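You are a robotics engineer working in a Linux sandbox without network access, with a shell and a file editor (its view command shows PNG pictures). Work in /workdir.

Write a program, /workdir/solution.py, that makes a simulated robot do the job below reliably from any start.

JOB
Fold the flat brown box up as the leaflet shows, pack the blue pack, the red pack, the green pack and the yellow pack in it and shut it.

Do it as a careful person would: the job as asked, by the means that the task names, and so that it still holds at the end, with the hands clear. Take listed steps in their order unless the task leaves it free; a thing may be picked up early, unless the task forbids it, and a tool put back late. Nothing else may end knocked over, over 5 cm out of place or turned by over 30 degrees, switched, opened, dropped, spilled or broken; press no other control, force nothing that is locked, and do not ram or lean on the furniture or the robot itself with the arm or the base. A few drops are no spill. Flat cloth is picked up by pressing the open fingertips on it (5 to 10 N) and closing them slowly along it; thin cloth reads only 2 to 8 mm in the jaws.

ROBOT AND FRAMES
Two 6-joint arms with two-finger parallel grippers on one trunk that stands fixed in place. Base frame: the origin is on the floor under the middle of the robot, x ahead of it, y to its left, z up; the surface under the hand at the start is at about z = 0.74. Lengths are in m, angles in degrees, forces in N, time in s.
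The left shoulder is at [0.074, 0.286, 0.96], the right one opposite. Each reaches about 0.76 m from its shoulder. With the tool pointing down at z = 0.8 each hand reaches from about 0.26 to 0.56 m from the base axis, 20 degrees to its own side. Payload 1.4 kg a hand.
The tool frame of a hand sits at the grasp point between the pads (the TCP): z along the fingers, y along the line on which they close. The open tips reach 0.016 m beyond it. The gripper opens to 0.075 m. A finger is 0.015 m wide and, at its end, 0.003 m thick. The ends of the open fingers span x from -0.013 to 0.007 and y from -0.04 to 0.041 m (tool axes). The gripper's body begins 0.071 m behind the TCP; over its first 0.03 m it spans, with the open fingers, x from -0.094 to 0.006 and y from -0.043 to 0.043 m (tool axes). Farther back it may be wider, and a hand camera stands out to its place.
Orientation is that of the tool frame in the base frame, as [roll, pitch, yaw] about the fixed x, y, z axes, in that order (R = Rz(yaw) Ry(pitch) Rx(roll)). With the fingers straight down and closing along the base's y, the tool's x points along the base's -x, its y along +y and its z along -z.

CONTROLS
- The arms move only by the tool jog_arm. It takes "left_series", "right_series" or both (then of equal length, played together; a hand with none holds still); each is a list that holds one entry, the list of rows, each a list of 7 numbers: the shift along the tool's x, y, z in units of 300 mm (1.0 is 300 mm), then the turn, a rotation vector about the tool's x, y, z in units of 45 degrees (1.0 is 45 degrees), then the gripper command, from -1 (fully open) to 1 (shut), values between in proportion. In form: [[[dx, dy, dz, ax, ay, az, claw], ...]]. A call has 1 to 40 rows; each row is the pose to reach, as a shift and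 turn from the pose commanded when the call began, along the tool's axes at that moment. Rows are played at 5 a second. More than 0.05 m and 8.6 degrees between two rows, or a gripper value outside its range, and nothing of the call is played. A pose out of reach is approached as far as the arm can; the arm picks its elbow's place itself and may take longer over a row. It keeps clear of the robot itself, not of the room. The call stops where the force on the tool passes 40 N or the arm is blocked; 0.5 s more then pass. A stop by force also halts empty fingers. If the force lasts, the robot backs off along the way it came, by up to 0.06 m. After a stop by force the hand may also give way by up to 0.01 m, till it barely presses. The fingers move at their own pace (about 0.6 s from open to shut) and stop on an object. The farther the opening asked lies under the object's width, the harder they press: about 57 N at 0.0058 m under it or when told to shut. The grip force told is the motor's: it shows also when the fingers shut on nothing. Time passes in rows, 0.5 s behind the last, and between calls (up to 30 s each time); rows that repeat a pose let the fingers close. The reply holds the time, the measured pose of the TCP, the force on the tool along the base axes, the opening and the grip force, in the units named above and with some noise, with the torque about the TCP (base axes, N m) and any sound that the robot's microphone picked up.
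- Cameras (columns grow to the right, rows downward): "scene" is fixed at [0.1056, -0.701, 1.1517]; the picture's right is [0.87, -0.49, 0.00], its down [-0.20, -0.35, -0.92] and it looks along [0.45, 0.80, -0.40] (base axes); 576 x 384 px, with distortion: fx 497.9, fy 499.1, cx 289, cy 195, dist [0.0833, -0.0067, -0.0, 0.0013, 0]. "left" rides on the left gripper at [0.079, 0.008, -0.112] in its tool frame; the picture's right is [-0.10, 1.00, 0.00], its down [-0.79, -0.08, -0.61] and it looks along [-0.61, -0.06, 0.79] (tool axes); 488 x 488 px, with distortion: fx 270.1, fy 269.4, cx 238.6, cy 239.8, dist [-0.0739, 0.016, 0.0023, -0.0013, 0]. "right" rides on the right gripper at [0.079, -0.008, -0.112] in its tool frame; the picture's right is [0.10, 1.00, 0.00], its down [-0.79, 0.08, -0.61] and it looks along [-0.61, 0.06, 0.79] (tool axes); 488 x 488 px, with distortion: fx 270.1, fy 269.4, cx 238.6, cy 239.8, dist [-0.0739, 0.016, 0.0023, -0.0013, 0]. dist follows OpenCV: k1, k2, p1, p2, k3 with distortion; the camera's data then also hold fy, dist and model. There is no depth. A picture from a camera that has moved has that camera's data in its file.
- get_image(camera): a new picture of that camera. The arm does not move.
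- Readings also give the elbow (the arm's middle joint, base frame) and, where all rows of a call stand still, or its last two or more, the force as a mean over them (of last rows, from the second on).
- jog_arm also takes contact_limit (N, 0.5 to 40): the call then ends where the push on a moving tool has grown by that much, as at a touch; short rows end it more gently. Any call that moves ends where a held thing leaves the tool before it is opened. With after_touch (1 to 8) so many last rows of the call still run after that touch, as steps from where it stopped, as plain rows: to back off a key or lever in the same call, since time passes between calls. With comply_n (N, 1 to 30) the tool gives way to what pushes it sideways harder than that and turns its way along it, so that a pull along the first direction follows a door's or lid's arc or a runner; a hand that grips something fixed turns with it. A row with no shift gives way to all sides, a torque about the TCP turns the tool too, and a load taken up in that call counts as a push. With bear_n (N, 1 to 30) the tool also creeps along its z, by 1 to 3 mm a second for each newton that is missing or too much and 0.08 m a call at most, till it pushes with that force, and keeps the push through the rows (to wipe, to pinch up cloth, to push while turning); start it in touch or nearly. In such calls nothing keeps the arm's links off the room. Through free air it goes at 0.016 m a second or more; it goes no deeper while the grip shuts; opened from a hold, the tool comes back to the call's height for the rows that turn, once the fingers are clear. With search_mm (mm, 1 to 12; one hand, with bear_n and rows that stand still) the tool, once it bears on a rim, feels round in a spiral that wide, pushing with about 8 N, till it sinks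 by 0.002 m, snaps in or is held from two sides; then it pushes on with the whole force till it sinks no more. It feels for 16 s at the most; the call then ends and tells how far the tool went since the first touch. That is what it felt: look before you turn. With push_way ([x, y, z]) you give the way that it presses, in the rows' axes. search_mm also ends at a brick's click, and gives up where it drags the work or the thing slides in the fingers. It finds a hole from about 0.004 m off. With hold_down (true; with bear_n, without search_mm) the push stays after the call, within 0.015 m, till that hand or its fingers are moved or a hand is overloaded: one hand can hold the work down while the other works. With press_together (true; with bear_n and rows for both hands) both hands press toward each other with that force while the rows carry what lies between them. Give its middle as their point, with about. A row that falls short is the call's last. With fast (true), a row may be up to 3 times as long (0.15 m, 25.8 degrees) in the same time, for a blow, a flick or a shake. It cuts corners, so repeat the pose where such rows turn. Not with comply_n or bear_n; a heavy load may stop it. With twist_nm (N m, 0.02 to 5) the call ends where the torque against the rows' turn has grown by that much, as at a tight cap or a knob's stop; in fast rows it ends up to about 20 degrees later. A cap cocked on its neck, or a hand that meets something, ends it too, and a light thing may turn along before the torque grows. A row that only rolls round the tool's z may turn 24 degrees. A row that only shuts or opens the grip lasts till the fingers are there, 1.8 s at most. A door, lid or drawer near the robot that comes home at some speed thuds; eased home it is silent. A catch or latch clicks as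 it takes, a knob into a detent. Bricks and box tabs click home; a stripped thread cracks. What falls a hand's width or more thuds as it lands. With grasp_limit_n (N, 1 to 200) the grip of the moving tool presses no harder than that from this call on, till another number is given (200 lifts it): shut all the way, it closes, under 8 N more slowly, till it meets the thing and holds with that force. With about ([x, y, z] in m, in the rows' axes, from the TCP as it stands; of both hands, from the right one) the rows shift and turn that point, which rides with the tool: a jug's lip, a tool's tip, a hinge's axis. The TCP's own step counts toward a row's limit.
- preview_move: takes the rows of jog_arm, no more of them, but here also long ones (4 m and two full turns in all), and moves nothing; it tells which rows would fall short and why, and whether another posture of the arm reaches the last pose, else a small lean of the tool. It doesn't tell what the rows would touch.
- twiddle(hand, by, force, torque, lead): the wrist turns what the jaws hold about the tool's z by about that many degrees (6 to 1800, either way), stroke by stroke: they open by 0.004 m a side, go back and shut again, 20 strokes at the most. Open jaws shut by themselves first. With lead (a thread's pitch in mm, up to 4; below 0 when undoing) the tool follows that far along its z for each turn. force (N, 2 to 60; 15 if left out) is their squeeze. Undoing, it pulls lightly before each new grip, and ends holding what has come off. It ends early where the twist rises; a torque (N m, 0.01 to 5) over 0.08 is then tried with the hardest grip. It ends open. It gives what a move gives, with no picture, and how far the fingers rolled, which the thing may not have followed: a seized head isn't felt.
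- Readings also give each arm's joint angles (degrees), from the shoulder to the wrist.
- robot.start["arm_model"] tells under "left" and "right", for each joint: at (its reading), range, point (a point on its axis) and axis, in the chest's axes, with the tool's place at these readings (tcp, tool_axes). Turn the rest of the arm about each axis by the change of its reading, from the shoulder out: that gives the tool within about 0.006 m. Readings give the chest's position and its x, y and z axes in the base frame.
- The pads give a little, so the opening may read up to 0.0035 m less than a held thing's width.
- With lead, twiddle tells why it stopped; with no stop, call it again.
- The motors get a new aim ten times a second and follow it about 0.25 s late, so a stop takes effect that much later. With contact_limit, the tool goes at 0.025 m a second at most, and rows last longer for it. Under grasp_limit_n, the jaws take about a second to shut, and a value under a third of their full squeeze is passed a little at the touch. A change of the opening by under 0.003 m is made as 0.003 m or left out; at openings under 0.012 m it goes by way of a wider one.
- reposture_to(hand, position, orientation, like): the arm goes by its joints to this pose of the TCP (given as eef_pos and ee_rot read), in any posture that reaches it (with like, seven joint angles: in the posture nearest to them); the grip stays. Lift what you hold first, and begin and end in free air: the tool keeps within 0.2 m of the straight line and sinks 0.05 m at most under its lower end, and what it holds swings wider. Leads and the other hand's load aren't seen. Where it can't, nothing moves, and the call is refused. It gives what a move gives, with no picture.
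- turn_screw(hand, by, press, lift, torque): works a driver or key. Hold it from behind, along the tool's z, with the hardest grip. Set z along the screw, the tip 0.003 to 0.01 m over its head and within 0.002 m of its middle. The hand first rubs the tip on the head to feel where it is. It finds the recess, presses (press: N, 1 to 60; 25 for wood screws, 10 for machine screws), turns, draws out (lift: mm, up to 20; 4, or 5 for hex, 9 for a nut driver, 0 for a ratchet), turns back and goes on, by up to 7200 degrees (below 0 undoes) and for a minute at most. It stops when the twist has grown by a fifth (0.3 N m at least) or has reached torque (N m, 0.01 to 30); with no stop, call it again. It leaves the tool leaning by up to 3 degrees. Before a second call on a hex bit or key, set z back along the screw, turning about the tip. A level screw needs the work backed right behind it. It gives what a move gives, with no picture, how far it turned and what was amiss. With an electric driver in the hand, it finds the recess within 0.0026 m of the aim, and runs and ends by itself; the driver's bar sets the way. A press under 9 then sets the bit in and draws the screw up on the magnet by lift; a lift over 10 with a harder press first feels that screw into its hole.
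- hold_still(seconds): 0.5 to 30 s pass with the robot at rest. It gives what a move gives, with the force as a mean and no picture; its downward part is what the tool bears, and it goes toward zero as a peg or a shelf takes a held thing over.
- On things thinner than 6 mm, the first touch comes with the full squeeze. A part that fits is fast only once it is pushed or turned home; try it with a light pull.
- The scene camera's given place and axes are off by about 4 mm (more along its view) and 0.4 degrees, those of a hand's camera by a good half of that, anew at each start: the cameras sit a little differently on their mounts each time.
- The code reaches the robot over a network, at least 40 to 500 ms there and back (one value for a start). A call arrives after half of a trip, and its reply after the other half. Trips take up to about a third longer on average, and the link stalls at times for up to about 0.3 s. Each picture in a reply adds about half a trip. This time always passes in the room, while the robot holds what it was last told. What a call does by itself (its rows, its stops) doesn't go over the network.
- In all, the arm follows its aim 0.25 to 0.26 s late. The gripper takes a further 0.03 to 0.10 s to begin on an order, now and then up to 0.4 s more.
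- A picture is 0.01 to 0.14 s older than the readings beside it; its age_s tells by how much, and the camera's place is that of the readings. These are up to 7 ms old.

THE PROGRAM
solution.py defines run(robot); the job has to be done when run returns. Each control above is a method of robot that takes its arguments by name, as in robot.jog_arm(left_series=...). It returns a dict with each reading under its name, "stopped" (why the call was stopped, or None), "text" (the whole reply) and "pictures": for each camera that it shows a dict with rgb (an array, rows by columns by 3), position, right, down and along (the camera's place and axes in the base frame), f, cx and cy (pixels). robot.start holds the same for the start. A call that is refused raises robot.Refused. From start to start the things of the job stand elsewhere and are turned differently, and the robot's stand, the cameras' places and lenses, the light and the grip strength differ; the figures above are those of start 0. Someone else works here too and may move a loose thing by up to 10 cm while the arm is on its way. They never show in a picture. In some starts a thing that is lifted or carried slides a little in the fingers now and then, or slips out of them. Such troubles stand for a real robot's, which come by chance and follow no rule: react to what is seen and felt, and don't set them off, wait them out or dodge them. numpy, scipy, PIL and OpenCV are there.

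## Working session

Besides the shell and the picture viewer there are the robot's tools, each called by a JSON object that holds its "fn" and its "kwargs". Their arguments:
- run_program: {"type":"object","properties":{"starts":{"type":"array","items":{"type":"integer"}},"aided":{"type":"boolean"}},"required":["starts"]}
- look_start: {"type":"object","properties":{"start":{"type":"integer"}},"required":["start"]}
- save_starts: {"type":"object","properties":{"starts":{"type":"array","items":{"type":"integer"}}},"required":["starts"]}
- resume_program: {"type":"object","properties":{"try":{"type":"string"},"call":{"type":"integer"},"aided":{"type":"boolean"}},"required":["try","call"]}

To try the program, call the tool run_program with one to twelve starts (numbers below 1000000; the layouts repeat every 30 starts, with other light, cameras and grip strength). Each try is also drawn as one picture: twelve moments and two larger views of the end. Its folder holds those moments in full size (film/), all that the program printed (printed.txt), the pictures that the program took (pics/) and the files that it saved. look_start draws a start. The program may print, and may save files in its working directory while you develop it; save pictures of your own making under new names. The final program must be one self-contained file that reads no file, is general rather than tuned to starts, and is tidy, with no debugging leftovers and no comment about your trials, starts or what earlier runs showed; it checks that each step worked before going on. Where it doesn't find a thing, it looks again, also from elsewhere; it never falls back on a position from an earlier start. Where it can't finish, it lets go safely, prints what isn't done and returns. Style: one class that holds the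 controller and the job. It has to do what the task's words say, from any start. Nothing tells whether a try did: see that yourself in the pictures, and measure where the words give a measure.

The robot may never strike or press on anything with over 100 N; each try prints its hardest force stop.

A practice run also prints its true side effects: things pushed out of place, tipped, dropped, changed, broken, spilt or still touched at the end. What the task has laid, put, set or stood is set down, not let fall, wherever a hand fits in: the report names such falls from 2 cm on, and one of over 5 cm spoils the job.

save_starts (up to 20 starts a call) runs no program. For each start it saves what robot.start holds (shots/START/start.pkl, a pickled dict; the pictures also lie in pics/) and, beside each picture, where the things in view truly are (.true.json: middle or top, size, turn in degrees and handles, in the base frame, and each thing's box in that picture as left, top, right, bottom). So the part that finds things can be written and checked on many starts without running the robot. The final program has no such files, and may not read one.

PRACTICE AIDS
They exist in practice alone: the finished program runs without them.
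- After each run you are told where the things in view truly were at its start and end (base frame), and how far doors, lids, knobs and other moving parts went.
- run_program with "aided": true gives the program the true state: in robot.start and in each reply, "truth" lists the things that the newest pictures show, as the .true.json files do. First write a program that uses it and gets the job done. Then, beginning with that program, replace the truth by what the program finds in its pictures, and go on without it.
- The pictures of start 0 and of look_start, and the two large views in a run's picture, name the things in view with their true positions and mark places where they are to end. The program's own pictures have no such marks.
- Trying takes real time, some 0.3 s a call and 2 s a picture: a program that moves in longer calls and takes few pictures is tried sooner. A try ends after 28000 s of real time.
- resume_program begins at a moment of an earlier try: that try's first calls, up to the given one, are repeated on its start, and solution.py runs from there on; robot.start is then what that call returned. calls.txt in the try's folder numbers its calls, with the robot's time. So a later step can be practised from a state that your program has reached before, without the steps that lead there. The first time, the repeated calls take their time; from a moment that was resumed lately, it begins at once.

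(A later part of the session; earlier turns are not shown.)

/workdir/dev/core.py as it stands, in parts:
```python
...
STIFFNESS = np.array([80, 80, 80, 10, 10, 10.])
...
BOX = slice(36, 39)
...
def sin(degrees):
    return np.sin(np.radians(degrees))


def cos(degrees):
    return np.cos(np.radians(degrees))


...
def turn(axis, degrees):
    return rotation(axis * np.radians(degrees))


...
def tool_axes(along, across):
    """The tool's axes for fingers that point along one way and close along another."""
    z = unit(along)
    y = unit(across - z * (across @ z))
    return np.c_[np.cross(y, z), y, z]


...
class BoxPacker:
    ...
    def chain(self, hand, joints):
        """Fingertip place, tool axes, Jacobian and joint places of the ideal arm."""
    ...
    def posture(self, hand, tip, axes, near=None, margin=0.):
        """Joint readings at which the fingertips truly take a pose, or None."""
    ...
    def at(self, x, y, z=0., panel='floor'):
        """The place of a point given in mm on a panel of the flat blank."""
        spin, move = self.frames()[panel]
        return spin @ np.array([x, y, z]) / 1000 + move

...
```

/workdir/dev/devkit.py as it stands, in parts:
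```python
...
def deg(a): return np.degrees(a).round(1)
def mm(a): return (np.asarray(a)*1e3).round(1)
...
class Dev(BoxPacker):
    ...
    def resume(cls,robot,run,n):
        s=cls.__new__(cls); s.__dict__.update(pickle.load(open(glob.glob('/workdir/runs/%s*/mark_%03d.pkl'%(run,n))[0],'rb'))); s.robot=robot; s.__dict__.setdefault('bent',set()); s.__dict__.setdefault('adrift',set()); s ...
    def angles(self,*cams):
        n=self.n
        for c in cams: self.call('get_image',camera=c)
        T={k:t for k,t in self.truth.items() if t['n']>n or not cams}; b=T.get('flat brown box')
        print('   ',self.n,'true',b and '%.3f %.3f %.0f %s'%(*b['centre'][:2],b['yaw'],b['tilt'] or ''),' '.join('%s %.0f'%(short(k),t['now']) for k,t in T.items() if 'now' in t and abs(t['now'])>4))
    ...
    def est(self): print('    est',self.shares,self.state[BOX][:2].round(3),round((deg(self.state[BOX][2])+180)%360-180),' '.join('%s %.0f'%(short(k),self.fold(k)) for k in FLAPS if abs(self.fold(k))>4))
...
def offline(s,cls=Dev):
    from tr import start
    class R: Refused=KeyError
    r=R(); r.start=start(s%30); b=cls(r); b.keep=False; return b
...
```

```bash
cd /workdir/dev; cat > p21.py <<'E'
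from devkit import *
import sys
class R: Refused=KeyError
for a in sys.argv[1:]:
    run,n=a.split('/'); b=Dev.resume(R(),run,int(n)); print(a); b.est(); b.angles()
E
python3 p21.py 075_start27/503 075_start27/410 075_start2/435 075_start5/429 075_start9/451 075_start12/656; cd ..; ./t 075_start27 'MARK 524' 20; ./t 075_start27 '= raise' 30
```

```text
075_start27/503
    est [0.87 0.96] [0.428 0.183] 0 FW 90 WT 90 IW 180 BW 42 LF 65 LS 90 LFE 90 LBE 81 LLW 122 RS 89 RFE 90 RBE 89 RLW 93
    503 true 0.431 0.180 0  LBE 87 LLW 100 LS 90 BW 41 LFE 90 IW 101 WT 78 LF 64 FW 90 RFE 90 RS 89 RBE 90 RLW 92
075_start27/410
    est [0.86 0.96] [0.429 0.182] 0 FW 90 WT 90 IW 180 BW 42 LF 64 LS 89 LFE 90 LBE 83 LLW 119 RS 89 RFE 90 RBE 88 RLW 94
    410 true 0.431 0.180 0  LBE 87 LLW 100 LS 90 BW 42 LFE 90 IW 101 WT 78 LF 64 FW 90 RFE 90 RS 89 RBE 90 RLW 92
075_start2/435
    est [0.73 0.9 ] [0.427 0.193] 0 FW 90 WT 90 IW 180 BW 42 LF 67 LS 90 LFE 90 LBE 83 LLW 143 RS 90 RFE 90 RBE 88 RLW 151
    435 true 0.433 0.196 -1  LLW 86 LBE 92 LF 63 IW 100 WT 78 LFE 90 FW 90 BW 42 LS 89 RFE 90 RS 89 RBE 87 RLW 91
075_start5/429
    est [0.95 0.95] [0.426 0.189] -2 FW 90 WT 90 IW 180 BW 41 LF 67 LS 90 LFE 90 LBE 84 LLW 92 RS 90 RFE 90 RBE 94 RLW 94
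    429 true 0.428 0.190 -2  LF 63 LLW 101 RLW 92 BW 41 LBE 93 LFE 90 RBE 93 IW 101 LS 89 FW 90 WT 78 RFE 90 RS 89
075_start9/451
    est [0.82 0.88] [0.439 0.19 ] 0 FW 90 WT 90 IW 180 BW 43 LF 75 LS 92 LFE 90 LBE 89 LLW 110 RS 89 RFE 90 RBE 84 RLW 103
    451 true 0.438 0.194 1  LF 61 LLW 100 LFE 90 IW 101 LBE 85 WT 78 RLW 92 BW 41 FW 90 LS 89 RFE 90 RS 89 RBE 87
075_start12/656
    est [0.95 0.87] [0.432 0.187] 1 FW 90 WT 90 IW 180 BW 41 LF 67 LS 88 LFE 90 LBE 85 LLW 83 RS 90 RFE 90 RBE 87 RLW 93
    656 true 0.425 0.194 1  LLW 83 LF 64 IW 101 WT 78 LFE 90 FW 90 LBE 92 BW 41 RFE 90 LS 90 RS 89 RBE 87 RLW 92
MARK 524 before close t 1126.5
braced 526 r tip [-13.2 -99.1 -2. ] err [-13.2 -27.1 -49. ] F [1. -1. 10.] w 7.2 N 0.0
over 529 l tip [-6.7 6.7 76.8] err [-6.7 -9.1 1.1] F [1. 0. 4.] w 4.2 N 0.9
 530 true 0.445 0.153 -10 LBE 90 LLW 100 LS 90 BW 90 LID 57 LFE 90 IW 101 WT 78 LF 67 FW 90
before 531 r tip [2.7 -106.2 71.6] err [0. 0. 0.] F [-2. -2. 0.] w 3.0 N 0.2
folded 532 r tip [4.7 -62.4 62.4] err [4.7 -5.4 0.4] F [-2. -8. -3.] w 2.4 N 0.0
 533 true 0.449 0.158 -8 LBE 90 LLW 100 LS 90 BW 90 LID 60 LFE 90 IW 101 WT 78 LF 122 FW 90 RLW 92
entered 534 r tip [4.7 -67.2 43.1] err [4.7 -10.2 -10.9] F [1. -9. -6.] w 2.1 N 0.1
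 535 true 0.450 0.160 -7 LBE 89 LLW 100 LS 90 BW 85 LID 77 LFE 90 IW 101 WT 78 LF 112 FW 90 RS 89
pressed 536 l tip [-5.9 6.2 44.1] err [-5.9 -2.8 -4.3] F [1. 0. 12.] w 3.5 N 0.0
 537 true 0.449 0.157 -7 LBE 90 LLW 100 LS 90 BW 88 LID 95 LFE 90 IW 102 WT 77 LF 85 FW 90 RS 90
 545 true 0.449 0.157 -7 LBE 89 LLW 100 LS 90 BW 88 LID 95 LFE 90 IW 102 WT 77 LF 85 FW 90 RFE 90 RS 90 RBE 90 RLW 92
 est [0.95 0.98] [0.445 0.161] -7 FW 90 WT 90 IW 180 BW 89 LID 90 LF 66 LS 87 LFE 90 LBE 82 LLW 122 RS 93 RFE 90 RBE 84 RLW 92
MARK 545 DONE shut the lid t 1175.3
 549 true 0.449 0.157 -7 LBE 89 LLW 100 LS 90 BW 88 LID 95 LFE 90 IW 102 WT 77 LF 85 FW 90 RS 90
===== raise the back wall
gripped 390 l tip [-101.5 3.3 17.4] err [0. 0. 0.] F [-0. 0. 1.] w 2.4 N 34.8
slid 391 l tip [-67.7 24.4 18.6] err [0. 0. 0.] F [1. -1. -1.] w 2.2 N 29.7
 394 true 0.432 0.181 0 LBE 86 LLW 100 LS 90 LFE 90 IW 101 WT 78 LF 64 FW 90 RFE 90 RS 89 RBE 89 RLW 101
 est [0.98 0.98] [0.427 0.184] 0 FW 90 WT 90 IW 180 LF 64 LS 90 LFE 90 LBE 84 LLW 119 RS 89 RFE 90 RBE 87 RLW 102
MARK 394 before lift t 840.5
pinned 397 r tip [-42.6 2. -3. ] err [-12.6 -8. -10. ] F [-2. -0. 22.] w 28.6 N 0.0
upright 402 l tip [92.9 50.5 83.8] err [6.9 -5.3 -10.1] F [-0. 5. -3.] w 2.9 N 10.6
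 403 true 0.432 0.181 0 LBE 90 LS 90 BW 90 LFE 90 IW 101 WT 78 FW 90 RS 89 RBE 90 RLW 92
 410 true 0.431 0.180 0 LBE 87 LLW 100 LS 90 BW 42 LFE 90 IW 101 WT 78 LF 64 FW 90 RFE 90 RS 89 RBE 90 RLW 92
 est [0.86 0.96] [0.429 0.182] 0 FW 90 WT 90 IW 180 BW 42 LF 64 LS 89 LFE 90 LBE 83 LLW 119 RS 89 RFE 90 RBE 88 RLW 94
MARK 410 DONE raise the back wall t 881.8
===== pack the blue pack
 413 blue miss 0.42 [0.4309 -0.3426] 175 0.031 ('true', [0.435, -0.341, 0.755], 175.0, 0, 'err', array([-4.1, -1.6]))
down 414 r tip [4. -524.4 2.2] err [0. 0. 0.] F [0. -1. 1.] w 54.6 N 0.0
gripped 415 r tip [3.4 -524.2 1.1] err [0. 0. 0.] F [-0. 1. 1.] w 30.4 N 10.7
carried 416 r tip [-10.9 -160.1 45.3] err [0. 0. 0.] F [-2. -1. -1.] w 30.4 N 11.2
set 417 r tip [-11. -163.9 2.2] err [0. 0. 0.] F [-1. 1. 2.] w 30.4 N 10.7
 419 blue miss 0.4 [0.4213 0.0163] 176 0.031 ('true', [0.423, 0.015, 0.755], 176.0, 0, 'err', array([-1.7, 1.3]))
 425 blue miss 0.24 [0.419 0.0143] 175 0.031 ('true', [0.423, 0.015, 0.755], 176.0, 0, 'err', array([-4. , -0.7]))
down 426 l tip [-7.7 -167. 3.5] err [0. 0. 0.] F [-1. 1. 0.] w 56.8 N 0.0
gripped 427 l tip [-8.9 -166.4 1.2] err [0. 0. 0.] F [-0. 1. 1.] w 30.2 N 12.1
carried 428 l tip [27.6 -21.3 58.8] err [0. 0. 0.] F [2. -1. 0.] w 30.2 N 12.1
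set 429 l tip [27.5 -21.4 5.9] err [0. 0. 0.] F [1. 0. 4.] w 30.2 N 12.7
 431 blue miss 0.28 [0.4587 0.16 ] 179 0.031 ('true', [0.46, 0.159, 0.758], 179.0, 0, 'err', array([-1.3, 1. ]))
MARK 431 DONE pack the blue pack t 928.5
===== pack the red pack
 434 red miss 0.46 [0.491 -0.2097] 166 0.028 ('true', [0.493, -0.21, 0.754], 166.0, 0, 'err', array([-2. , 0.3]))
down 435 r tip [63.8 -390.4 1.5] err [0. 0. 0.] F [0. 0. 0.] w 51.0 N 0.0
gripped 436 r tip [63.5 -390.5 1.4] err [0. 0. 0.] F [-0. 0. 1.] w 27.4 N 12.3
```

```bash
cd /workdir; for s in 12 2 9; do echo "### $s"; ./t 075_start$s '= fold the wings' 60 400 | sed '/DONE/q' | sed -E 's/ (LBE|RBE|LFE|RFE|FW|WT|IW|LS|RS) -?[0-9]+//g' | cut -c1-110; done
```

```text
### 12
===== fold the wings and the flap
top 475 l tip [-88.1 202.7 12.1] err [-4.9 2.7 -7.2] F [-5. -1. 28.] w 44.4 N 8.8
 476 true 0.421 0.222 0 LLW 55
 479 true 0.423 0.221 0 LLW 31
 est [1. 0.97] [0.429 0.215] 0 LLW 32
top 481 l tip [-65.5 202.2 2.5] err [12. 2.2 -16.8] F [-4. -1. 26.] w 15.7 N 0.0
 482 true 0.422 0.221 0 LLW 161
 485 true 0.422 0.221 0 LLW 84
 est [0.77 0.99] [0.427 0.214] 0 LLW 101
top 488 l tip [51.4 200. -6.5] err [-31.7 -0. -25.7] F [5. 1. 21.] w 8.6 N 0.0
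 489 true 0.421 0.220 0 LLW 84 RLW 10
 492 true 0.423 0.221 0 LLW 84 RLW 10
 est [0.81 1. ] [0.431 0.216] 0 LLW 96 RLW 10
top 494 l tip [66.4 199.9 2.1] err [-16.2 -0.1 -17.1] F [7. 1. 20.] w 37.6 N 4.9
 495 true 0.415 0.213 3 LLW 83 RLW 61
 498 true 0.414 0.213 4 LLW 83 RLW 37
 est [0.68 0.99] [0.423 0.208] 4 LLW 93 RLW 37
top 500 l tip [47.1 200.3 -4.6] err [-28.5 0.3 -23.8] F [6. 2. 19.] w 8.0 N 21.9
 501 true 0.414 0.213 3 LLW 83 RLW 167
 504 true 0.415 0.214 3 LLW 83 RLW 86
 est [0.67 0.99] [0.424 0.209] 4 LLW 88 RLW 87
closed 506 l tip [33.2 199.4 -3.9] err [-22.6 -0.6 -10.7] F [2. 0. 25.] w 18.0 N 0.1
flat 507 l tip [34. 199. -5.5] err [-22.2 -1. -11.1] F [0. -1. 29.] w 17.6 N 0.0
flat 508 l tip [34.4 198.7 -4.4] err [-22.1 -1.3 -8.7] F [-1. -1. 28.] w 19.0 N 1.5
flat 509 l tip [35.5 198.6 -3.3] err [-21.1 -1.4 -6.7] F [-0. -1. 28.] w 18.7 N 0.4
 512 true 0.417 0.216 3 LLW 83 RLW 102
 est [0.62 1. ] [0.426 0.211] 3 LLW 85 RLW 103
top 515 l tip [-1.8 250.8 12.5] err [-1.8 2.9 -6.7] F [-0. 4. 28.] w 45.8 N 9.3
 516 true 0.417 0.212 3 LLW 83 LF 58 RLW 102
 519 true 0.417 0.209 3 LLW 83 LF 32 RLW 102
 est [0.97 1. ] [0.424 0.202] 3 LF 31 LLW 84 RLW 103
top 521 l tip [-2.4 234. 6.7] err [-2.4 -8.6 -12.5] F [-0. 2. 29.] w 29.9 N 0.0
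 522 true 0.417 0.211 3 LLW 83 LF 124 RLW 102
 525 true 0.417 0.211 3 LLW 83 LF 64 RLW 102
 est [0.98 1. ] [0.424 0.204] 3 LF 64 LLW 84 RLW 103
MARK 525 DONE fold the wings and the flap t 1062.4
### 2
===== fold the wings and the flap
top 288 l tip [-86.7 202.8 14.3] err [-3.5 2.8 -4.9] F [-5. -0. 30.] w 46.2 N 8.8
 289 true 0.429 0.190 -1 LLW 60
 292 true 0.430 0.190 -1 LLW 33
 est [0.97 0.91] [0.426 0.188] 0 LLW 33
top 294 l tip [-61.2 202.5 2.7] err [15.9 2.5 -16.5] F [-3. -1. 28.] w 9.2 N 20.1
 295 true 0.430 0.190 -1 LLW 165
 298 true 0.430 0.190 -1 LLW 86
 est [0.96 0.91] [0.425 0.188] 0 LLW 141
top 301 l tip [60.1 198.6 -2.7] err [-23.1 -1.4 -21.9] F [5. 1. 22.] w 20.5 N 0.0
 302 true 0.430 0.189 -1 LLW 86 RLW 20
 305 true 0.431 0.190 -1 LLW 86 RLW 20
 est [0.54 0.91] [0.428 0.189] -1 LLW 141 RLW 19
top 307 l tip [60.4 198.9 -1.5] err [-20.8 -1.1 -20.7] F [7. 1. 20.] w 20.8 N 0.1
 308 true 0.431 0.190 -1 LLW 86 RLW 143
 311 true 0.431 0.190 -1 LLW 86 RLW 79
 est [0.52 0.85] [0.428 0.189] 0 LLW 142 RLW 79
closed 313 l tip [38.1 197.8 -4.1] err [-17.7 -2.2 -11. ] F [2. -1. 25.] w 18.5 N 0.0
flat 314 l tip [38.4 198.6 -5.1] err [-17.8 -1.4 -10.7] F [-0. -1. 29.] w 18.5 N 0.0
flat 315 l tip [38.8 198.6 -3.9] err [-17.7 -1.4 -8.2] F [-2. -1. 29.] w 19.5 N 0.8
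flat 316 l tip [40. 198.5 -2.4] err [-16.6 -1.5 -5.7] F [-1. -1. 29.] w 19.2 N 0.0
 319 true 0.433 0.191 -1 LLW 86 RLW 102
 est [0.55 0.85] [0.43 0.19] -1 LLW 143 RLW 151
top 322 l tip [-5.3 237.8 6.7] err [-5.3 -10.1 -12.5] F [-1. 1. 31.] w 28.0 N 0.1
 323 true 0.433 0.194 -1 LLW 86 LF 20 RLW 102
 326 true 0.433 0.194 -1 LLW 86 LF 20 RLW 102
 est [0.55 0.86] [0.429 0.193] -1 LF 21 LLW 142 RLW 151
top 328 l tip [-2.8 235.7 7.1] err [-2.8 -9.9 -12.2] F [-1. 2. 30.] w 28.8 N 0.0
 329 true 0.433 0.196 -1 LLW 86 LF 123 RLW 102
 332 true 0.433 0.196 -1 LLW 86 LF 63 RLW 102
 est [0.51 0.86] [0.429 0.194] -1 LF 63 LLW 141 RLW 151
MARK 332 DONE fold the wings and the flap t 770.9
### 9
===== fold the wings and the flap
top 260 l tip [-71.2 202.8 5.8] err [11.9 2.8 -13.4] F [-4. -0. 28.] w 24.4 N 0.0
 261 true 0.434 0.188 1 LLW 132
 264 true 0.433 0.188 1 LLW 70
 est [1.02 0.95] [0.432 0.186] 1 LLW 67
closed 266 l tip [-56.7 202.4 2.9] err [-0.9 2.4 -3.9] F [-6. 0. 28.] w 18.0 N 0.1
flat 267 l tip [-56.8 201.6 2.6] err [-0.6 1.6 -3. ] F [-4. 0. 24.] w 17.7 N 0.0
flat 268 l tip [-57.4 202.1 2. ] err [-0.9 2.1 -2.3] F [-3. 1. 25.] w 19.7 N 3.6
flat 269 l tip [-58.3 201.7 3.3] err [-1.7 1.7 -0. ] F [-3. 0. 26.] w 19.4 N 2.2
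 272 true 0.433 0.188 1 LLW 100
 est [1.02 0.87] [0.431 0.185] 1 LLW 97
top 275 l tip [56.3 195.3 -3.5] err [-26.8 -4.7 -22.7] F [4. 0. 23.] w 11.3 N 0.1
 276 true 0.435 0.188 1 LLW 100
 279 true 0.435 0.189 1 LLW 100
 est [0.69 0.84] [0.434 0.188] 1 LLW 99
top 281 l tip [50.8 195.3 -7.1] err [-32.3 -4.7 -26.3] F [3. -0. 24.] w 0.0 N 9.1
 282 true 0.436 0.189 1 LLW 100 RLW 22
 285 true 0.437 0.189 1 LLW 100 RLW 22
 est [0.64 0.84] [0.436 0.19 ] 0 LLW 99 RLW 21
top 287 l tip [53.7 196.7 -1.8] err [-26.9 -3.3 -21. ] F [4. 0. 23.] w 19.7 N 0.0
 288 true 0.437 0.189 1 LLW 100 RLW 152
 291 true 0.438 0.190 0 LLW 100 RLW 78
 est [0.65 0.85] [0.437 0.19 ] 0 LLW 98 RLW 78
closed 293 l tip [45. 196.6 -1.8] err [-10.8 -3.4 -8.6] F [4. -0. 23.] w 18.3 N 0.2
flat 294 l tip [45.2 197.6 -5.2] err [-11.1 -2.4 -10.8] F [1. -1. 27.] w 18.0 N 0.1
flat 295 l tip [46.3 197.4 -5.9] err [-10.2 -2.6 -10.2] F [-0. -1. 27.] w 19.1 N 1.9
flat 296 l tip [47.7 197.7 -5.2] err [-8.9 -2.3 -8.6] F [-0. -1. 27.] w 19.1 N 0.7
 299 true 0.438 0.190 0 LLW 100 RLW 100
 est [0.68 0.84] [0.438 0.191] 0 LLW 98 RLW 102
top 302 l tip [-1.7 240.1 6.6] err [-1.7 -7.8 -12.6] F [-0. 2. 30.] w 28.4 N 0.1
 303 true 0.438 0.193 0 LF 22 LLW 100 RLW 100
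 306 true 0.438 0.193 0 LF 22 LLW 100 RLW 100
 est [0.98 0.85] [0.436 0.192] 0 LF 21 LLW 97 RLW 101
top 308 l tip [-1.1 238.3 6.7] err [-1.1 -7.1 -12.5] F [-0. 2. 29.] w 28.4 N 0.1
 309 true 0.438 0.195 0 LF 121 LLW 100 RLW 100
 312 true 0.438 0.195 0 LF 61 LLW 100 RLW 100
 est [0.97 0.9 ] [0.436 0.194] 0 LF 60 LLW 99 RLW 101
MARK 312 DONE fold the wings and the flap t 648.8
```

```bash
cd /workdir; ./t 075_start12 'MARK 178' 75 400 '^(roll|gripped|slid)' | sed -E 's/ (LBE|RBE) -?[0-9]+//g' | cut -c1-170
```

```text
MARK 178 DONE clear the table t 434.7
===== lock the front wall
 185 true 0.430 0.297 0 LFE 77 RFE 76 LS 87 RS 72
 est [0.83 0.99] [0.431 0.296] 0 LS 88 LFE 79 RS 74 RFE 77
 192 true 0.433 0.296 0 LFE 77 RFE 76 LS 86 RS 82
 est [0.94 0.98] [0.435 0.294] 0 LS 87 LFE 78 RS 82 RFE 78
top 195 l tip [-22.9 -124.8 14.6] err [-0.9 -3.4 -4.7] F [-0. -4. 30.] w 56.3 N 9.8
 196 true 0.433 0.294 0 IW 48 WT 12 LFE 77 RFE 76 LS 86 RS 82
 199 true 0.433 0.294 0 IW 21 WT 5 LFE 77 RFE 76 LS 86 RS 82
 est [0.79 0.99] [0.432 0.289] 0 WT 7 IW 27 LS 87 LFE 78 RS 83 RFE 77
 206 true 0.433 0.196 0 IW 21 WT 5 LFE 77 RFE 76 LS 87 RS 81
 est [0.91 1. ] [0.434 0.194] 0 WT 7 IW 27 LS 87 LFE 78 RS 83 RFE 77
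MARK 217 before roll t 505.9
pinned 219 l tip [-43.7 9.3 3.9] err [-5.7 -0.7 -3.1] F [-2. 1. 25.] w 29.5 N 0.0
down 221 r tip [-59.1 -184.9 5.7] err [0. 0. 0.] F [-3. -3. 3.] w 4.0 N 0.0
lifted 222 r tip [-50.1 -85.6 63.5] err [5.9 -3.1 -0.5] F [1. -5. 0.] w 49.7 N 0.0
 223 true 0.431 0.196 -1 IW 33 WT 12 LFE 89 FW 88 RFE 89 LS 79 RS 77
 225 true 0.431 0.196 -1 IW 43 WT 17 LFE 94 FW 91 RFE 94 LS 79 RS 77
 227 true 0.431 0.196 -1 IW 50 WT 19 LFE 95 FW 91 RFE 94 LS 79 RS 77
 229 true 0.431 0.196 -1 IW 73 WT 17 LFE 94 FW 91 RFE 93 LS 79 RS 78
 231 true 0.431 0.197 -1 IW 77 WT 18 LFE 94 FW 91 RFE 93 LS 79 RS 79
 233 true 0.431 0.197 -1 IW 87 WT 18 LFE 92 FW 91 RFE 92 LS 80 RS 80
 235 true 0.431 0.197 -1 IW 94 WT 18 LFE 92 FW 91 RFE 92 LS 81 RS 81
 237 true 0.431 0.197 -1 IW 100 WT 18 LFE 92 FW 91 RFE 92 LS 82 RS 82
 239 true 0.431 0.197 -1 IW 109 WT 23 LFE 91 FW 91 RFE 91 LS 84 RS 84
 241 true 0.431 0.196 -1 IW 117 WT 33 LFE 90 FW 90 RFE 90 LS 86 RS 86
squeezed 242 r tip [-49.4 -71.6 25.1] err [6.6 -0.1 6.1] F [-1. -2. 7.] w 8.3 N 36.3
 243 true 0.431 0.196 -1 IW 123 WT 56 LFE 90 FW 91 RFE 90 LS 87 RS 87
MARK 243 squeezed t 542.8
 call 244 None ['left hand out of reach, approached as far as the arm can: row 7 (row 7: the arm would meet the other arm; short by 0.019 m and 0.0 degrees)']
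 TROUBLE 244 a move was cut short: out of reach
 call 245 None ['left hand out of reach, approached as far as the arm can: row 5 (row 5: the arm would meet the other arm; short by 0.016 m and 0.0 degrees)']
 call 246 None ['left hand out of reach, approached as far as the arm can: row 6 (row 6: the arm would meet the other arm; short by 0.021 m and 0.0 degrees)']
 257 true 0.421 0.194 -6 IW 71 WT 31 LFE 84 FW 52 RFE 80 LS 86 RS 81
 est [1.01 0.97] [0.424 0.191] -6 FW 53 WT 22 IW 142 LS 87 LFE 90 RS 82 RFE 90
 264 true 0.431 0.188 0 IW 71 WT 31 LFE 84 FW 51 RFE 80 LS 86 RS 81
 est [0.96 0.98] [0.433 0.187] 0 FW 56 WT 22 IW 143 LS 87 LFE 90 RS 82 RFE 89
MARK 275 before roll t 605.1
pinned 277 l tip [-43.7 10.6 3.9] err [-5.7 0.6 -3.1] F [-2. 1. 23.] w 29.8 N 0.1
lifted 279 r tip [-55.3 -43.4 62.8] err [0.7 0.1 4.5] F [-2. -8. 2.] w 74.9 N 0.1
 280 true 0.426 0.227 0 IW 68 WT 29 LFE 89 FW 86 RFE 88 LS 84 RS 80
 282 true 0.426 0.227 0 IW 78 WT 30 LFE 88 FW 80 RFE 88 LS 84 RS 82
 284 true 0.426 0.227 0 IW 79 WT 31 LFE 88 FW 79 RFE 88 LS 84 RS 83
 286 true 0.426 0.227 0 IW 94 WT 35 LFE 89 FW 85 RFE 89 LS 86 RS 86
 288 true 0.426 0.227 0 IW 107 WT 43 LFE 89 FW 88 RFE 89 LS 87 RS 87
 290 true 0.426 0.227 0 IW 113 WT 45 LFE 90 FW 89 RFE 90 LS 87 RS 87
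squeezed 291 r tip [-57.8 -69.7 22.1] err [-1.8 1.8 3.1] F [-2. -2. 6.] w 8.3 N 37.8
 292 true 0.426 0.227 0 IW 122 WT 57 LFE 90 FW 91 RFE 90 LS 88 RS 88
MARK 292 squeezed t 630.5
 call 293 None ['left hand out of reach, approached as far as the arm can: row 7 (row 7: the arm would meet the other arm; short by 0.014 m and 1.0 degrees)']
 TROUBLE 293 a move was cut short: out of reach
 call 294 None ['left hand out of reach, approached as far as the arm can: row 4 (row 4: the arm would meet the other arm; short by 0.009 m and 0.0 degrees)']
 call 295 None ['left hand out of reach, approached as far as the arm can: row 5 (row 5: the arm would meet the other arm; short by 0.011 m and 0.0 degrees)']
 305 true 0.398 0.216 -3 IW 72 WT 32 LFE 84 FW 52 RFE 81 LS 86 RS 82
 est [0.99 0.96] [0.402 0.21 ] -3 FW 55 WT 22 IW 104 LS 87 LFE 90 RS 82 RFE 90
 312 true 0.429 0.193 0 IW 72 WT 32 LFE 84 FW 51 RFE 80 LS 86 RS 81
 est [0.96 0.97] [0.432 0.19 ] 0 FW 55 WT 22 IW 103 LS 87 LFE 90 RS 82 RFE 90
MARK 323 before roll t 688.7
pinned 325 l tip [-42.2 9.6 4. ] err [-4.2 -0.4 -3. ] F [-2. 1. 23.] w 29.6 N 0.0
lifted 327 r tip [-56.8 -45.6 61.3] err [-0.8 -2.1 3.1] F [-3. -9. 1.] w 74.5 N 0.1
 328 true 0.427 0.220 -1 IW 68 WT 30 LFE 88 FW 81 RFE 88 LS 84 RS 80
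 330 true 0.427 0.220 -1 IW 79 WT 30 LFE 88 FW 80 RFE 88 LS 84 RS 82
 332 true 0.427 0.220 -1 IW 78 WT 32 LFE 88 FW 79 RFE 88 LS 84 RS 83
 334 true 0.427 0.220 -1 IW 92 WT 36 LFE 89 FW 84 RFE 89 LS 86 RS 86
 336 true 0.427 0.220 -1 IW 104 WT 44 LFE 89 FW 88 RFE 89 LS 87 RS 87
 338 true 0.427 0.220 -1 IW 113 WT 46 LFE 90 FW 89 RFE 90 LS 87 RS 87
squeezed 339 r tip [-58.3 -69.9 21.4] err [-2.3 1.6 2.4] F [-2. -2. 6.] w 8.3 N 39.1
 340 true 0.427 0.220 -1 IW 122 WT 58 LFE 90 FW 91 RFE 90 LS 88 RS 88
MARK 340 squeezed t 715.3
 call 341 None ['left hand out of reach, approached as far as the arm can: row 7 (row 7: the arm would meet the other arm; short by 0.016 m and 1.0 degrees)']
 TROUBLE 341 a move was cut short: out of reach
 call 342 None ['left hand out of reach, approached as far as the arm can: row 4 (row 4: the arm would meet the other arm; short by 0.012 m and 0.0 degrees)']
 call 343 None ['left hand out of reach, approached as far as the arm can: row 5 (row 5: the arm would meet the other arm; short by 0.007 m and 0.0 degrees)']
 353 true 0.404 0.206 -5 IW 72 WT 33 LFE 84 FW 52 RFE 81 LS 86 RS 82
 est [0.97 0.97] [0.409 0.201] -4 FW 53 WT 22 IW 106 LS 87 LFE 90 RS 82 RFE 90
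```

```bash
cd /workdir; ./t 075_start17 '= fold the ears' 100 400 '^(gripped|slid)' | tail -52 | sed -E 's/ (LBE|LFE|LS) -?[0-9]+//g' | cut -c1-120
```

```text
 140 true 0.423 0.286 -2 RS 56 RBE 99
 est [0.94 0.97] [0.421 0.291] -2 RS 56 RBE 99
 147 true 0.444 0.283 0 RS 56 RBE 99
 est [0.94 0.95] [0.444 0.288] 1 RS 55 RBE 99
swept 150 l tip [41.8 -102.8 3.2] err [-8.7 -3.8 -1.7] F [-0. -1. 21.] w 26.5 N 0.1
 154 true 0.453 0.281 3 RS 56 RBE 99
 est [0.94 0.97] [0.454 0.284] 3 RS 55 RBE 99
 161 true 0.448 0.281 3 RS 72 RBE 99
 est [0.91 0.98] [0.444 0.285] 3 RS 73 RBE 99
swept 164 l tip [40.4 -103.1 3.5] err [-10.1 -4.1 -1.4] F [-0. -1. 22.] w 27.5 N 0.1
 168 true 0.453 0.279 4 RS 56 RBE 99
 est [0.93 0.97] [0.454 0.282] 4 RS 55 RBE 99
 175 true 0.447 0.279 4 RS 72 RBE 99
 est [0.89 0.98] [0.446 0.284] 4 RS 73 RBE 99
swept 178 l tip [54.4 -103. 4.2] err [3.9 -4. -0.7] F [-1. 0. 22.] w 27.7 N 0.0
 182 true 0.444 0.280 2 RS 39 RBE 99
 est [0.94 0.97] [0.445 0.283] 2 RS 96 RFE 7 RBE 99
swept 185 l tip [41.7 -101.6 3.9] err [-8.8 -2.5 -1. ] F [-1. -1. 22.] w 26.2 N 0.1
 189 true 0.445 0.279 2 RS 38 RBE 99
 est [0.67 0.93] [0.446 0.282] 3 RS 94 RFE 9 RBE 101
swept 192 l tip [45.8 -102.3 3.4] err [-4.6 -3.3 -1.5] F [0. -1. 22.] w 26.0 N 0.1
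 196 true 0.446 0.279 3 RS 38 RBE 99
 est [0.64 0.9 ] [0.447 0.281] 3 RS 97 RFE 7 RBE 100
swept 199 l tip [45. -102.9 3.6] err [-5.5 -3.9 -1.3] F [-0. -1. 21.] w 26.5 N 0.1
 203 true 0.447 0.278 3 RS 37 RBE 99
 est [0.66 0.9 ] [0.448 0.281] 3 RS 100 RFE 5 RBE 102
Interrupted, as the right front ear does not stay folded in.
 215 true 0.425 0.292 -1 RS 38 RBE 99
 est [0.75 0.94] [0.422 0.299] 0 RS 63 RFE -12 RBE 104
 222 true 0.437 0.289 1 RS 37 RBE 99
 est [0.92 0.97] [0.436 0.295] 1 RS 38 RFE -4 RBE 100
swept 225 l tip [45.9 -103.9 2.8] err [-4.6 -4.9 -2.1] F [0. -1. 21.] w 26.2 N 0.0
 229 true 0.438 0.289 1 RS 37 RBE 99
 est [0.98 0.97] [0.438 0.292] 1 RS 98 RFE 11 RBE 99
swept 232 l tip [46. -102.4 2.6] err [-4.5 -3.4 -2.3] F [-2. 0. 21.] w 25.8 N 0.1
 236 true 0.439 0.288 1 RS 37 RBE 99
 est [0.64 0.92] [0.437 0.29 ] 2 RS 100 RFE 9 RBE 99
swept 239 l tip [45. -101.8 3.2] err [-5.5 -2.8 -1.7] F [-1. -0. 21.] w 26.2 N 0.0
 243 true 0.439 0.288 1 RS 37 RBE 99
 est [0.63 0.93] [0.438 0.289] 2 RS 100 RFE 11 RBE 98
swept 246 l tip [44.2 -103.4 3.4] err [-6.3 -4.4 -1.5] F [-1. -0. 22.] w 26.2 N 0.1
 250 true 0.441 0.287 2 RS 37 RBE 99
 est [0.64 0.92] [0.439 0.288] 2 RS 100 RFE 11 RBE 98
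swept 253 l tip [69.4 -102. 3.7] err [18.9 -3. -1.2] F [1. 0. 21.] w 27.4 N 0.1
 257 true 0.442 0.286 2 RS 37 RBE 99
 est [0.68 0.92] [0.443 0.289] 2 RS 94 RFE 9 RBE 98
swept 260 l tip [42.5 -102.9 4. ] err [-8. -3.9 -0.9] F [-3. 0. 24.] w 26.0 N 0.1
 264 true 0.444 0.285 3 RS 37 RBE 99
 est [0.68 0.91] [0.445 0.288] 3 RS 97 RFE 7 RBE 99
Interrupted, as the right front ear does not stay folded in.
Not done: fold the ears in, clear the table, lock the front wall, fold the wings and the flap, raise the back wall, pack
 273 true 0.444 0.285 3 RBE 99
```

```bash
cd /workdir; ./t 075_start17 '= fold the sides' 100 400 '^(gripped)' | sed '/^ 140 /q' | sed -E 's/ (LBE|LFE) -?[0-9]+//g' | cut -c1-110
```

```text
===== fold the sides up
top 23 l tip [-102.4 3. 17.5] err [-6.8 2.9 -2.6] F [-7. -0. 30.] w 52.7 N 9.3
 24 true 0.439 0.079 10 LS 54
 27 true 0.439 0.079 10 LS 26
 est [0.96 0.89] [0.44 0.083] 11 LS 26
top 29 l tip [-81.2 0.9 6.5] err [10.1 0.8 -13.6] F [-5. -0. 28.] w 17.9 N 0.1
 30 true 0.437 0.079 10 LS 131
 33 true 0.437 0.079 10 LS 66
 est [0.97 0.91] [0.437 0.082] 10 LS 67
closed 35 l tip [-63.9 1.1 7.5] err [-7.2 1.1 -1.5] F [-6. -2. 27.] w 26.7 N 6.8
flat 36 l tip [-61.3 2.4 8.2] err [-4. 2.4 0.8] F [-3. -0. 26.] w 26.5 N 5.9
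flat 37 l tip [-61.3 2.6 10.2] err [-3.7 2.6 4.5] F [-3. -0. 27.] w 26.2 N 4.2
 40 true 0.438 0.079 10 LS 86
 est [0.84 0.93] [0.437 0.083] 10 LS 87
slid 44 l tip [-67.2 233.9 18.9] err [0. 0. 0.] F [1. 0. -2.] w 2.4 N 28.3
 47 true 0.427 0.292 -1 LS 86
 est [0.87 0.97] [0.423 0.298] 0 LS 87
top 59 l tip [74.4 0.5 -0.7] err [-21.2 0.5 -19.9] F [3. 1. 22.] w 18.0 N 0.1
 60 true 0.429 0.291 0 LS 86 RS 14
 63 true 0.429 0.291 0 LS 85 RS 14
 est [0.98 0.98] [0.431 0.296] 0 LS 86 RS 13
top 65 l tip [87.6 -0.7 9.2] err [-6.9 -0.7 -10.1] F [6. 2. 20.] w 44.0 N 7.6
 66 true 0.418 0.292 -1 LS 85 RS 56
 69 true 0.416 0.292 -2 LS 85 RS 30
 est [0.96 0.97] [0.417 0.297] -1 LS 86 RS 30
top 71 l tip [68.9 0.8 1.1] err [-20.8 0.8 -18.1] F [4. 1. 21.] w 17.5 N 0.5
 72 true 0.417 0.292 -1 LS 85 RS 135
 75 true 0.417 0.292 -1 LS 85 RS 66
 est [0.96 0.97] [0.417 0.297] -1 LS 87 RS 67
closed 77 l tip [54.3 2.5 5.2] err [-2.4 2.5 -3. ] F [2. 1. 20.] w 25.8 N 5.2
flat 78 l tip [58.2 1.8 -1.1] err [0.9 1.8 -7.6] F [-1. -0. 25.] w 25.8 N 5.2
flat 79 l tip [64.9 1.1 -0.1] err [7.2 1.1 -4.8] F [-0. -0. 25.] w 25.8 N 3.8
 82 true 0.409 0.291 -2 LS 85 RS 80
 est [0.92 0.96] [0.409 0.297] -2 LS 88 RS 81
MARK 82 DONE fold the sides up t 157.7
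===== fold the ears in
slid 86 l tip [-77.7 -0.2 18.5] err [0. 0. 0.] F [-1. 0. 0.] w 2.4 N 28.8
 89 true 0.430 0.291 -1 LS 86 RS 80
 est [0.83 0.96] [0.427 0.298] 0 LS 88 RS 80
swept 92 l tip [-53.3 98.7 1.6] err [-2.8 -0.4 -3.4] F [0. -1. 20.] w 27.4 N 0.1
 96 true 0.430 0.292 -1 LS 80 RS 80
 est [0.91 0.96] [0.429 0.296] -1 LS 79 RS 80
swept 100 l tip [-54.7 51.5 1.2] err [1.7 0. -4.6] F [2. -1. 18.] w 58.5 N 0.1
 104 true 0.429 0.293 -1 LS 74 RS 80
 est [0.92 0.89] [0.428 0.298] -1 LS 73 RS 80
swept 107 l tip [40.8 99.5 2.7] err [-9.7 0.5 -2.2] F [-3. -1. 23.] w 27.0 N 0.5
 111 true 0.429 0.293 -1 LS 74 RS 76 RBE 41
 est [0.89 0.84] [0.428 0.297] -1 LS 71 RS 74 RBE 41
swept 115 l tip [67.6 67.5 3.5] err [12.6 10. -2.5] F [-2. 2. 23.] w 66.1 N 0.1
 119 true 0.421 0.289 -2 LS 74 RS 56 RBE 99
 est [0.89 0.85] [0.42 0.293] -1 LS 67 RS 55 RBE 97
slid 123 l tip [-96.2 -1.4 21.2] err [0. 0. 0.] F [-0. -0. -1.] w 2.4 N 32.5
 126 true 0.423 0.287 -2 LS 86 RS 56 RBE 99
 est [0.83 0.94] [0.42 0.293] -2 LS 87 RS 57 RBE 99
swept 129 l tip [-51.7 -100.8 2.1] err [-1.2 -1.8 -2.8] F [1. 0. 20.] w 27.0 N 0.1
 133 true 0.423 0.287 -2 LS 81 RS 56 RBE 99
 est [0.88 0.97] [0.422 0.292] -2 LS 80 RS 56 RBE 98
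swept 136 l tip [-49. -51.7 2.9] err [1.9 1.9 -2.6] F [1. 2. 19.] w 47.1 N 0.1
 140 true 0.423 0.286 -2 LS 75 RS 56 RBE 99
```

```bash
cd /workdir; ./t 075_start27 '= fold the sides' 34 400 '^(gripped)' | sed -E 's/ (LBE|LFE) -?[0-9]+//g' | cut -c1-110; ./t 075_start5 '= fold the wings' 8 300; ./t 075_start9 '= pack the blue' 100 150 '^(down|gripped|carried|set)' | sed '/= shut/q'
```

```text
===== fold the sides up
top 23 l tip [-114.2 2.1 7.8] err [-16.2 2.1 -9.4] F [-6. 2. 26.] w 43.0 N 9.1
 24 true 0.512 0.248 -11 LS 38
 27 true 0.513 0.247 -11 LS 20
 est [0.72 0.95] [0.51 0.25] -12 LS 18
top 29 l tip [-105.8 1.4 6.9] err [-9.9 1.4 -10.3] F [-5. 1. 26.] w 42.1 N 9.4
 30 true 0.517 0.247 -12 LS 61
 33 true 0.519 0.246 -12 LS 33
 est [0.76 0.94] [0.516 0.248] -12 LS 33
top 35 l tip [-82.3 -0.1 -0.7] err [8.6 -0.1 -17.9] F [-3. 1. 25.] w 14.2 N 7.1
 36 true 0.518 0.246 -12 LS 137
 39 true 0.530 0.243 -13 LS 69
 est [0.71 0.95] [0.526 0.245] -13 LS 71
 TROUBLE 39 the left hand does not reach [0.415 0.269 0.801]
 42 true 0.530 0.243 -13 LS 69
 est [0.99 0.99] [0.527 0.246] -13 LS 70
 TROUBLE 42 the left hand does not reach [0.415 0.268 0.842]
 44 true 0.530 0.243 -13 LS 69
 est [1.02 0.99] [0.528 0.245] -13 LS 70
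 TROUBLE 44 the left hand does not reach [0.415 0.268 0.842]
 46 true 0.530 0.243 -13 LS 69
 est [1.01 0.99] [0.527 0.245] -13 LS 70
 TROUBLE 46 the left hand does not reach [0.415 0.268 0.842]
 48 true 0.530 0.243 -13 LS 69
 est [0.98 0.98] [0.528 0.245] -13 LS 70
 TROUBLE 48 the left hand does not reach [0.415 0.268 0.842]
 50 true 0.530 0.243 -13 LS 69
 est [0.99 1. ] [0.528 0.245] -13 LS 70
 TROUBLE 50 the left hand does not reach [0.415 0.268 0.842]
 52 true 0.530 0.243 -13 LS 69
 est [1. 0.99] [0.527 0.245] -13 LS 70
Interrupted, as the left side does not stay up.
closed 60 l tip [-63.4 -3.7 2.5] err [-7.5 -3.7 -6.8] F [-3. 1. 25.] w 28.0 N 4.7
flat 61 l tip [-66.6 -3.5 1.3] err [-10. -3.5 -6.2] F [-1. 2. 24.] w 28.2 N 5.5
===== fold the wings and the flap
 TROUBLE 271 a move was cut short: stopped in row 28 (left hand): the arm was blocked (hand on something outside)
 274 true 0.423 0.184 -2 LLW 30 LBE 93 LFE 90 RBE 93 IW 101 LS 89 FW 90 WT 78 RFE 90 RS 89
 est [0.89 0.96] [0.421 0.183] -2 FW 90 WT 90 IW 180 LS 89 LFE 90 LBE 89 LLW 29 RS 89 RFE 90 RBE 93
top 276 l tip [-55.2 201.8 2.2] err [23.2 1.8 -17. ] F [-5. -1. 28.] w 7.0 N 0.1
 277 true 0.423 0.184 -2 LLW 172 LBE 93 LFE 90 RBE 93 IW 101 LS 89 RS 89
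 280 true 0.423 0.184 -2 LLW 86 LBE 93 LFE 90 RBE 93 IW 101 LS 89 FW 90 WT 78 RFE 90 RS 89
 est [0.89 0.96] [0.422 0.184] -2 FW 90 WT 90 IW 180 LS 89 LFE 90 LBE 89 LLW 87 RS 89 RFE 90 RBE 92
===== pack the blue pack
 331 blue miss 0.43 [0.5854 -0.1758] 124 0.031 ('true', [0.586, -0.176, 0.755], 123.0, 0, 'err', array([-0.6, 0.2]))
 337 blue miss 0.27 [0.4265 -0.024 ] 125 0.031 ('true', [0.429, -0.022, 0.755], 125.0, 0, 'err', array([-2.5, -2. ]))
 TROUBLE 343 the blue pack is not where it was
 353 blue miss 0.29 [0.4142 0.0423] 126 0.031 ('true', [0.415, 0.043, 0.755], 126.0, 0, 'err', array([-0.8, -0.7]))
 359 blue miss 0.26 [0.4723 0.1707] 180 0.031 ('true', [0.471, 0.171, 0.758], 0.0, 0, 'err', array([1.3, -0.3]))
MARK 359 DONE pack the blue pack t 750.6
===== pack the red pack
 362 red miss 0.52 [0.4395 -0.228 ] 90 0.028 ('true', [0.44, -0.226, 0.754], 90.0, 0, 'err', array([-0.5, -2. ]))
 368 red miss 0.31 [0.4166 0.0192] 92 0.028 ('true', [0.418, 0.02, 0.754], 91.0, 0, 'err', array([-1.4, -0.8]))
 374 red miss 0.28 [0.4182 0.0204] 91 0.028 ('true', [0.418, 0.02, 0.754], 91.0, 0, 'err', array([0.2, 0.4]))
 380 red miss 0.41 [0.4706 0.2209] 0 0.028 ('true', [0.47, 0.221, 0.757], 0.0, 0, 'err', array([0.6, -0.1]))
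MARK 380 DONE pack the red pack t 794.1
===== pack the green pack
 383 green miss 0.49 [0.5957 -0.2903] 160 0.02 ('true', [0.595, -0.289, 0.75], 160.0, 0, 'err', array([0.7, -1.3]))
 389 green miss 0.46 [0.4175 0.0155] 11 0.02 ('true', [0.416, 0.017, 0.75], 11.0, 0, 'err', array([1.5, -1.5]))
 395 green miss 0.35 [0.4153 0.0151] 10 0.02 ('true', [0.416, 0.017, 0.75], 11.0, 0, 'err', array([-0.7, -1.9]))
 401 green miss 0.59 [0.3862 0.1711] 179 0.02 ('true', [0.386, 0.171, 0.753], 0.0, 0, 'err', array([0.2, 0.1]))
MARK 401 DONE pack the green pack t 837.9
===== pack the yellow pack
 404 yellow miss 0.43 [0.7546 -0.2448] 48 0.018 ('true', [0.75, -0.247, 0.749], 48.0, 0, 'err', array([4.6, 2.2]))
 410 yellow miss 0.41 [0.731 -0.2482] 53 0.018 ('true', [0.736, -0.25, 0.749], 50.0, 0, 'err', array([-5. , 1.8]))
 412 yellow miss 0.44 [0.7403 -0.2472] 50 0.018 ('true', [0.736, -0.25, 0.749], 50.0, 0, 'err', array([4.3, 2.8]))
 TROUBLE 418 the yellow pack is not where it was put
 430 yellow miss 0.32 [0.7196 -0.2574] 62 0.018 ('true', [0.715, -0.255, 0.749], 62.0, 0, 'err', array([4.6, -2.4]))
 436 yellow miss 0.38 [0.419 0.0175] 93 0.018 ('true', [0.416, 0.019, 0.749], 93.0, 0, 'err', array([3. , -1.5]))
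 442 yellow miss 0.32 [0.4156 0.0196] 92 0.018 ('true', [0.416, 0.019, 0.749], 93.0, 0, 'err', array([-0.4, 0.6]))
 448 yellow miss 0.74 [0.3825 0.2194] 0 0.018 ('true', [0.383, 0.219, 0.752], 1.0, 0, 'err', array([-0.5, 0.4]))
MARK 448 DONE pack the yellow pack t 939.0
===== shut the lid
```

```bash
cd /workdir/dev; cat > p22.py <<'E'
from devkit import *
b=offline(2)
print(deg(b.arm['right']['range']).T)
for st in (.376,.43):
    b.state[BOX]=st,.19,0
    for lean in (25,60,70,78):
        for yaw in (0,-25):
          for s in (1,-1):
            w=turn(Z,yaw)@Y
            axes=tool_axes(sin(lean)*w-cos(lean)*Z,s*(cos(lean)*w+sin(lean)*Z))
            j=b.posture('right',b.at(0,-56,50),axes)
            if j is not None:
                J=b.chain('right',j)[2][:3]; C=J@np.diag(1/STIFFNESS)@J.T
                print(st,lean,yaw,s,deg(j),'compl',mm(np.diag(C)),mm(C[1,2]),'elbow',b.chain('right',j)[3][2].round(2))
E
python3 p22.py
```

```text
[[-148.  -88.    2.  -88.    2. -118.]
 [ 173.  118.  175.   88.  178.  118.]]
0.376 25 0 1 [44.8 57.7 63.4 40.7 72.5 47.6] compl [7.8 5.9 5.2] 3.2 elbow [ 0.23 -0.13  1.1 ]
0.376 25 -25 1 [46.9 48.4 81.8 25.9 82.5 73.5] compl [7.9 6.3 5.7] 4.0 elbow [ 0.21 -0.14  1.14]
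0.376 25 -25 -1 [ 57.6  44.3  89.5  21.3  86.9 -96.8] compl [6.7 7.9 6.1] 4.1 elbow [ 0.17 -0.13  1.15]
0.376 60 0 1 [ 37.5  53.   98.6 -18.1  46.6  56.9] compl [7.  2.7 6.6] 2.6 elbow [ 0.24 -0.16  1.12]
0.376 60 0 -1 [  45.5   44.8  119.5  -35.3   52.6 -116.2] compl [6.9 3.8 9. ] 4.2 elbow [ 0.2  -0.15  1.15]
0.376 60 -25 1 [ 43.3  46.7 118.  -42.9  71.3  78.7] compl [7.2 3.3 8.6] 3.8 elbow [ 0.21 -0.15  1.14]
0.376 60 -25 -1 [ 55.9  44.6 124.7 -49.   82.2 -94.6] compl [ 5.6  5.2 10. ] 4.5 elbow [ 0.17 -0.13  1.15]
0.376 70 0 1 [ 36.1  57.7 102.5 -38.4  40.6  64.9] compl [6.8 2.2 6.5] 2.0 elbow [ 0.26 -0.16  1.1 ]
0.376 70 0 -1 [  44.    51.6  122.3  -56.3   47.5 -109.5] compl [6.7 2.9 9.4] 3.4 elbow [ 0.22 -0.14  1.12]
0.376 70 -25 1 [ 42.6  53.4 120.9 -62.8  69.   82. ] compl [6.9 2.6 9. ] 3.1 elbow [ 0.23 -0.14  1.12]
0.376 70 -25 -1 [ 55.6  52.1 127.3 -69.1  81.2 -93.2] compl [ 5.3  4.4 10.7] 3.7 elbow [ 0.19 -0.11  1.12]
0.376 78 0 1 [ 35.4  63.6 102.9 -56.3  37.1  73.7] compl [6.6 2.  6.2] 1.5 elbow [ 0.27 -0.15  1.08]
0.376 78 0 -1 [  43.3   59.1  121.8  -73.6   44.6 -102.5] compl [6.5 2.4 9.5] 2.6 elbow [ 0.24 -0.13  1.1 ]
0.376 78 -25 1 [ 42.1  60.4 120.3 -77.8  67.7  85. ] compl [6.6 2.2 9.2] 2.4 elbow [ 0.25 -0.13  1.09]
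0.376 78 -25 -1 [ 55.4  59.6 126.5 -84.   80.6 -92. ] compl [ 5.1  3.8 11.1] 2.9 elbow [ 0.2  -0.1   1.09]
0.43 25 0 1 [40.8 73.5 32.4 57.2 71.3 43.6] compl [7.8 5.9 5.6] 2.9 elbow [ 0.27 -0.12  1.04]
0.43 25 -25 1 [42.5 57.5 64.4 34.8 80.7 69.4] compl [8.1 6.2 6.2] 3.7 elbow [ 0.24 -0.14  1.1 ]
0.43 25 -25 -1 [  52.2   50.8   77.4   27.4   84.6 -101.7] compl [7.  7.8 6.7] 4.0 elbow [ 0.2  -0.12  1.13]
0.43 60 0 1 [33.7 60.1 82.1 -6.1 43.9 53.2] compl [7.  2.9 7.1] 2.4 elbow [ 0.27 -0.16  1.09]
0.43 60 -25 1 [ 38.4  51.5 105.9 -34.6  67.2  76. ] compl [7.3 3.5 8.9] 3.5 elbow [ 0.24 -0.16  1.12]
0.43 60 -25 -1 [ 49.6  47.9 115.6 -42.6  76.7 -97.8] compl [ 5.9  5.3 10.7] 4.4 elbow [ 0.2  -0.14  1.14]
0.43 70 0 1 [ 32.4  63.5  87.  -26.3  37.5  61.7] compl [6.7 2.4 6.9] 1.8 elbow [ 0.28 -0.16  1.08]
0.43 70 0 -1 [  38.9   54.9  110.8  -45.6   43.  -113. ] compl [6.8 3.2 9.7] 3.2 elbow [ 0.24 -0.15  1.11]
0.43 70 -25 1 [ 37.6  56.9 109.3 -53.9  64.4  80. ] compl [6.9 2.9 9.3] 2.8 elbow [ 0.25 -0.15  1.1 ]
0.43 70 -25 -1 [ 49.1  54.3 118.6 -62.1  75.1 -95.6] compl [ 5.5  4.6 11.4] 3.6 elbow [ 0.21 -0.12  1.11]
0.43 78 0 1 [ 31.7  68.5  88.1 -44.6  33.7  71.4] compl [6.6 2.3 6.6] 1.4 elbow [ 0.29 -0.16  1.06]
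0.43 78 0 -1 [  38.1   61.3  110.9  -63.2   39.7 -104.8] compl [6.6 2.7 9.7] 2.5 elbow [ 0.26 -0.14  1.09]
0.43 78 -25 1 [ 37.2  63.  109.2 -68.7  62.8  83.7] compl [6.7 2.5 9.4] 2.2 elbow [ 0.26 -0.15  1.08]
0.43 78 -25 -1 [ 48.8  61.  118.1 -76.7  74.2 -93.4] compl [ 5.2  4.1 11.8] 2.9 elbow [ 0.23 -0.11  1.09]
```

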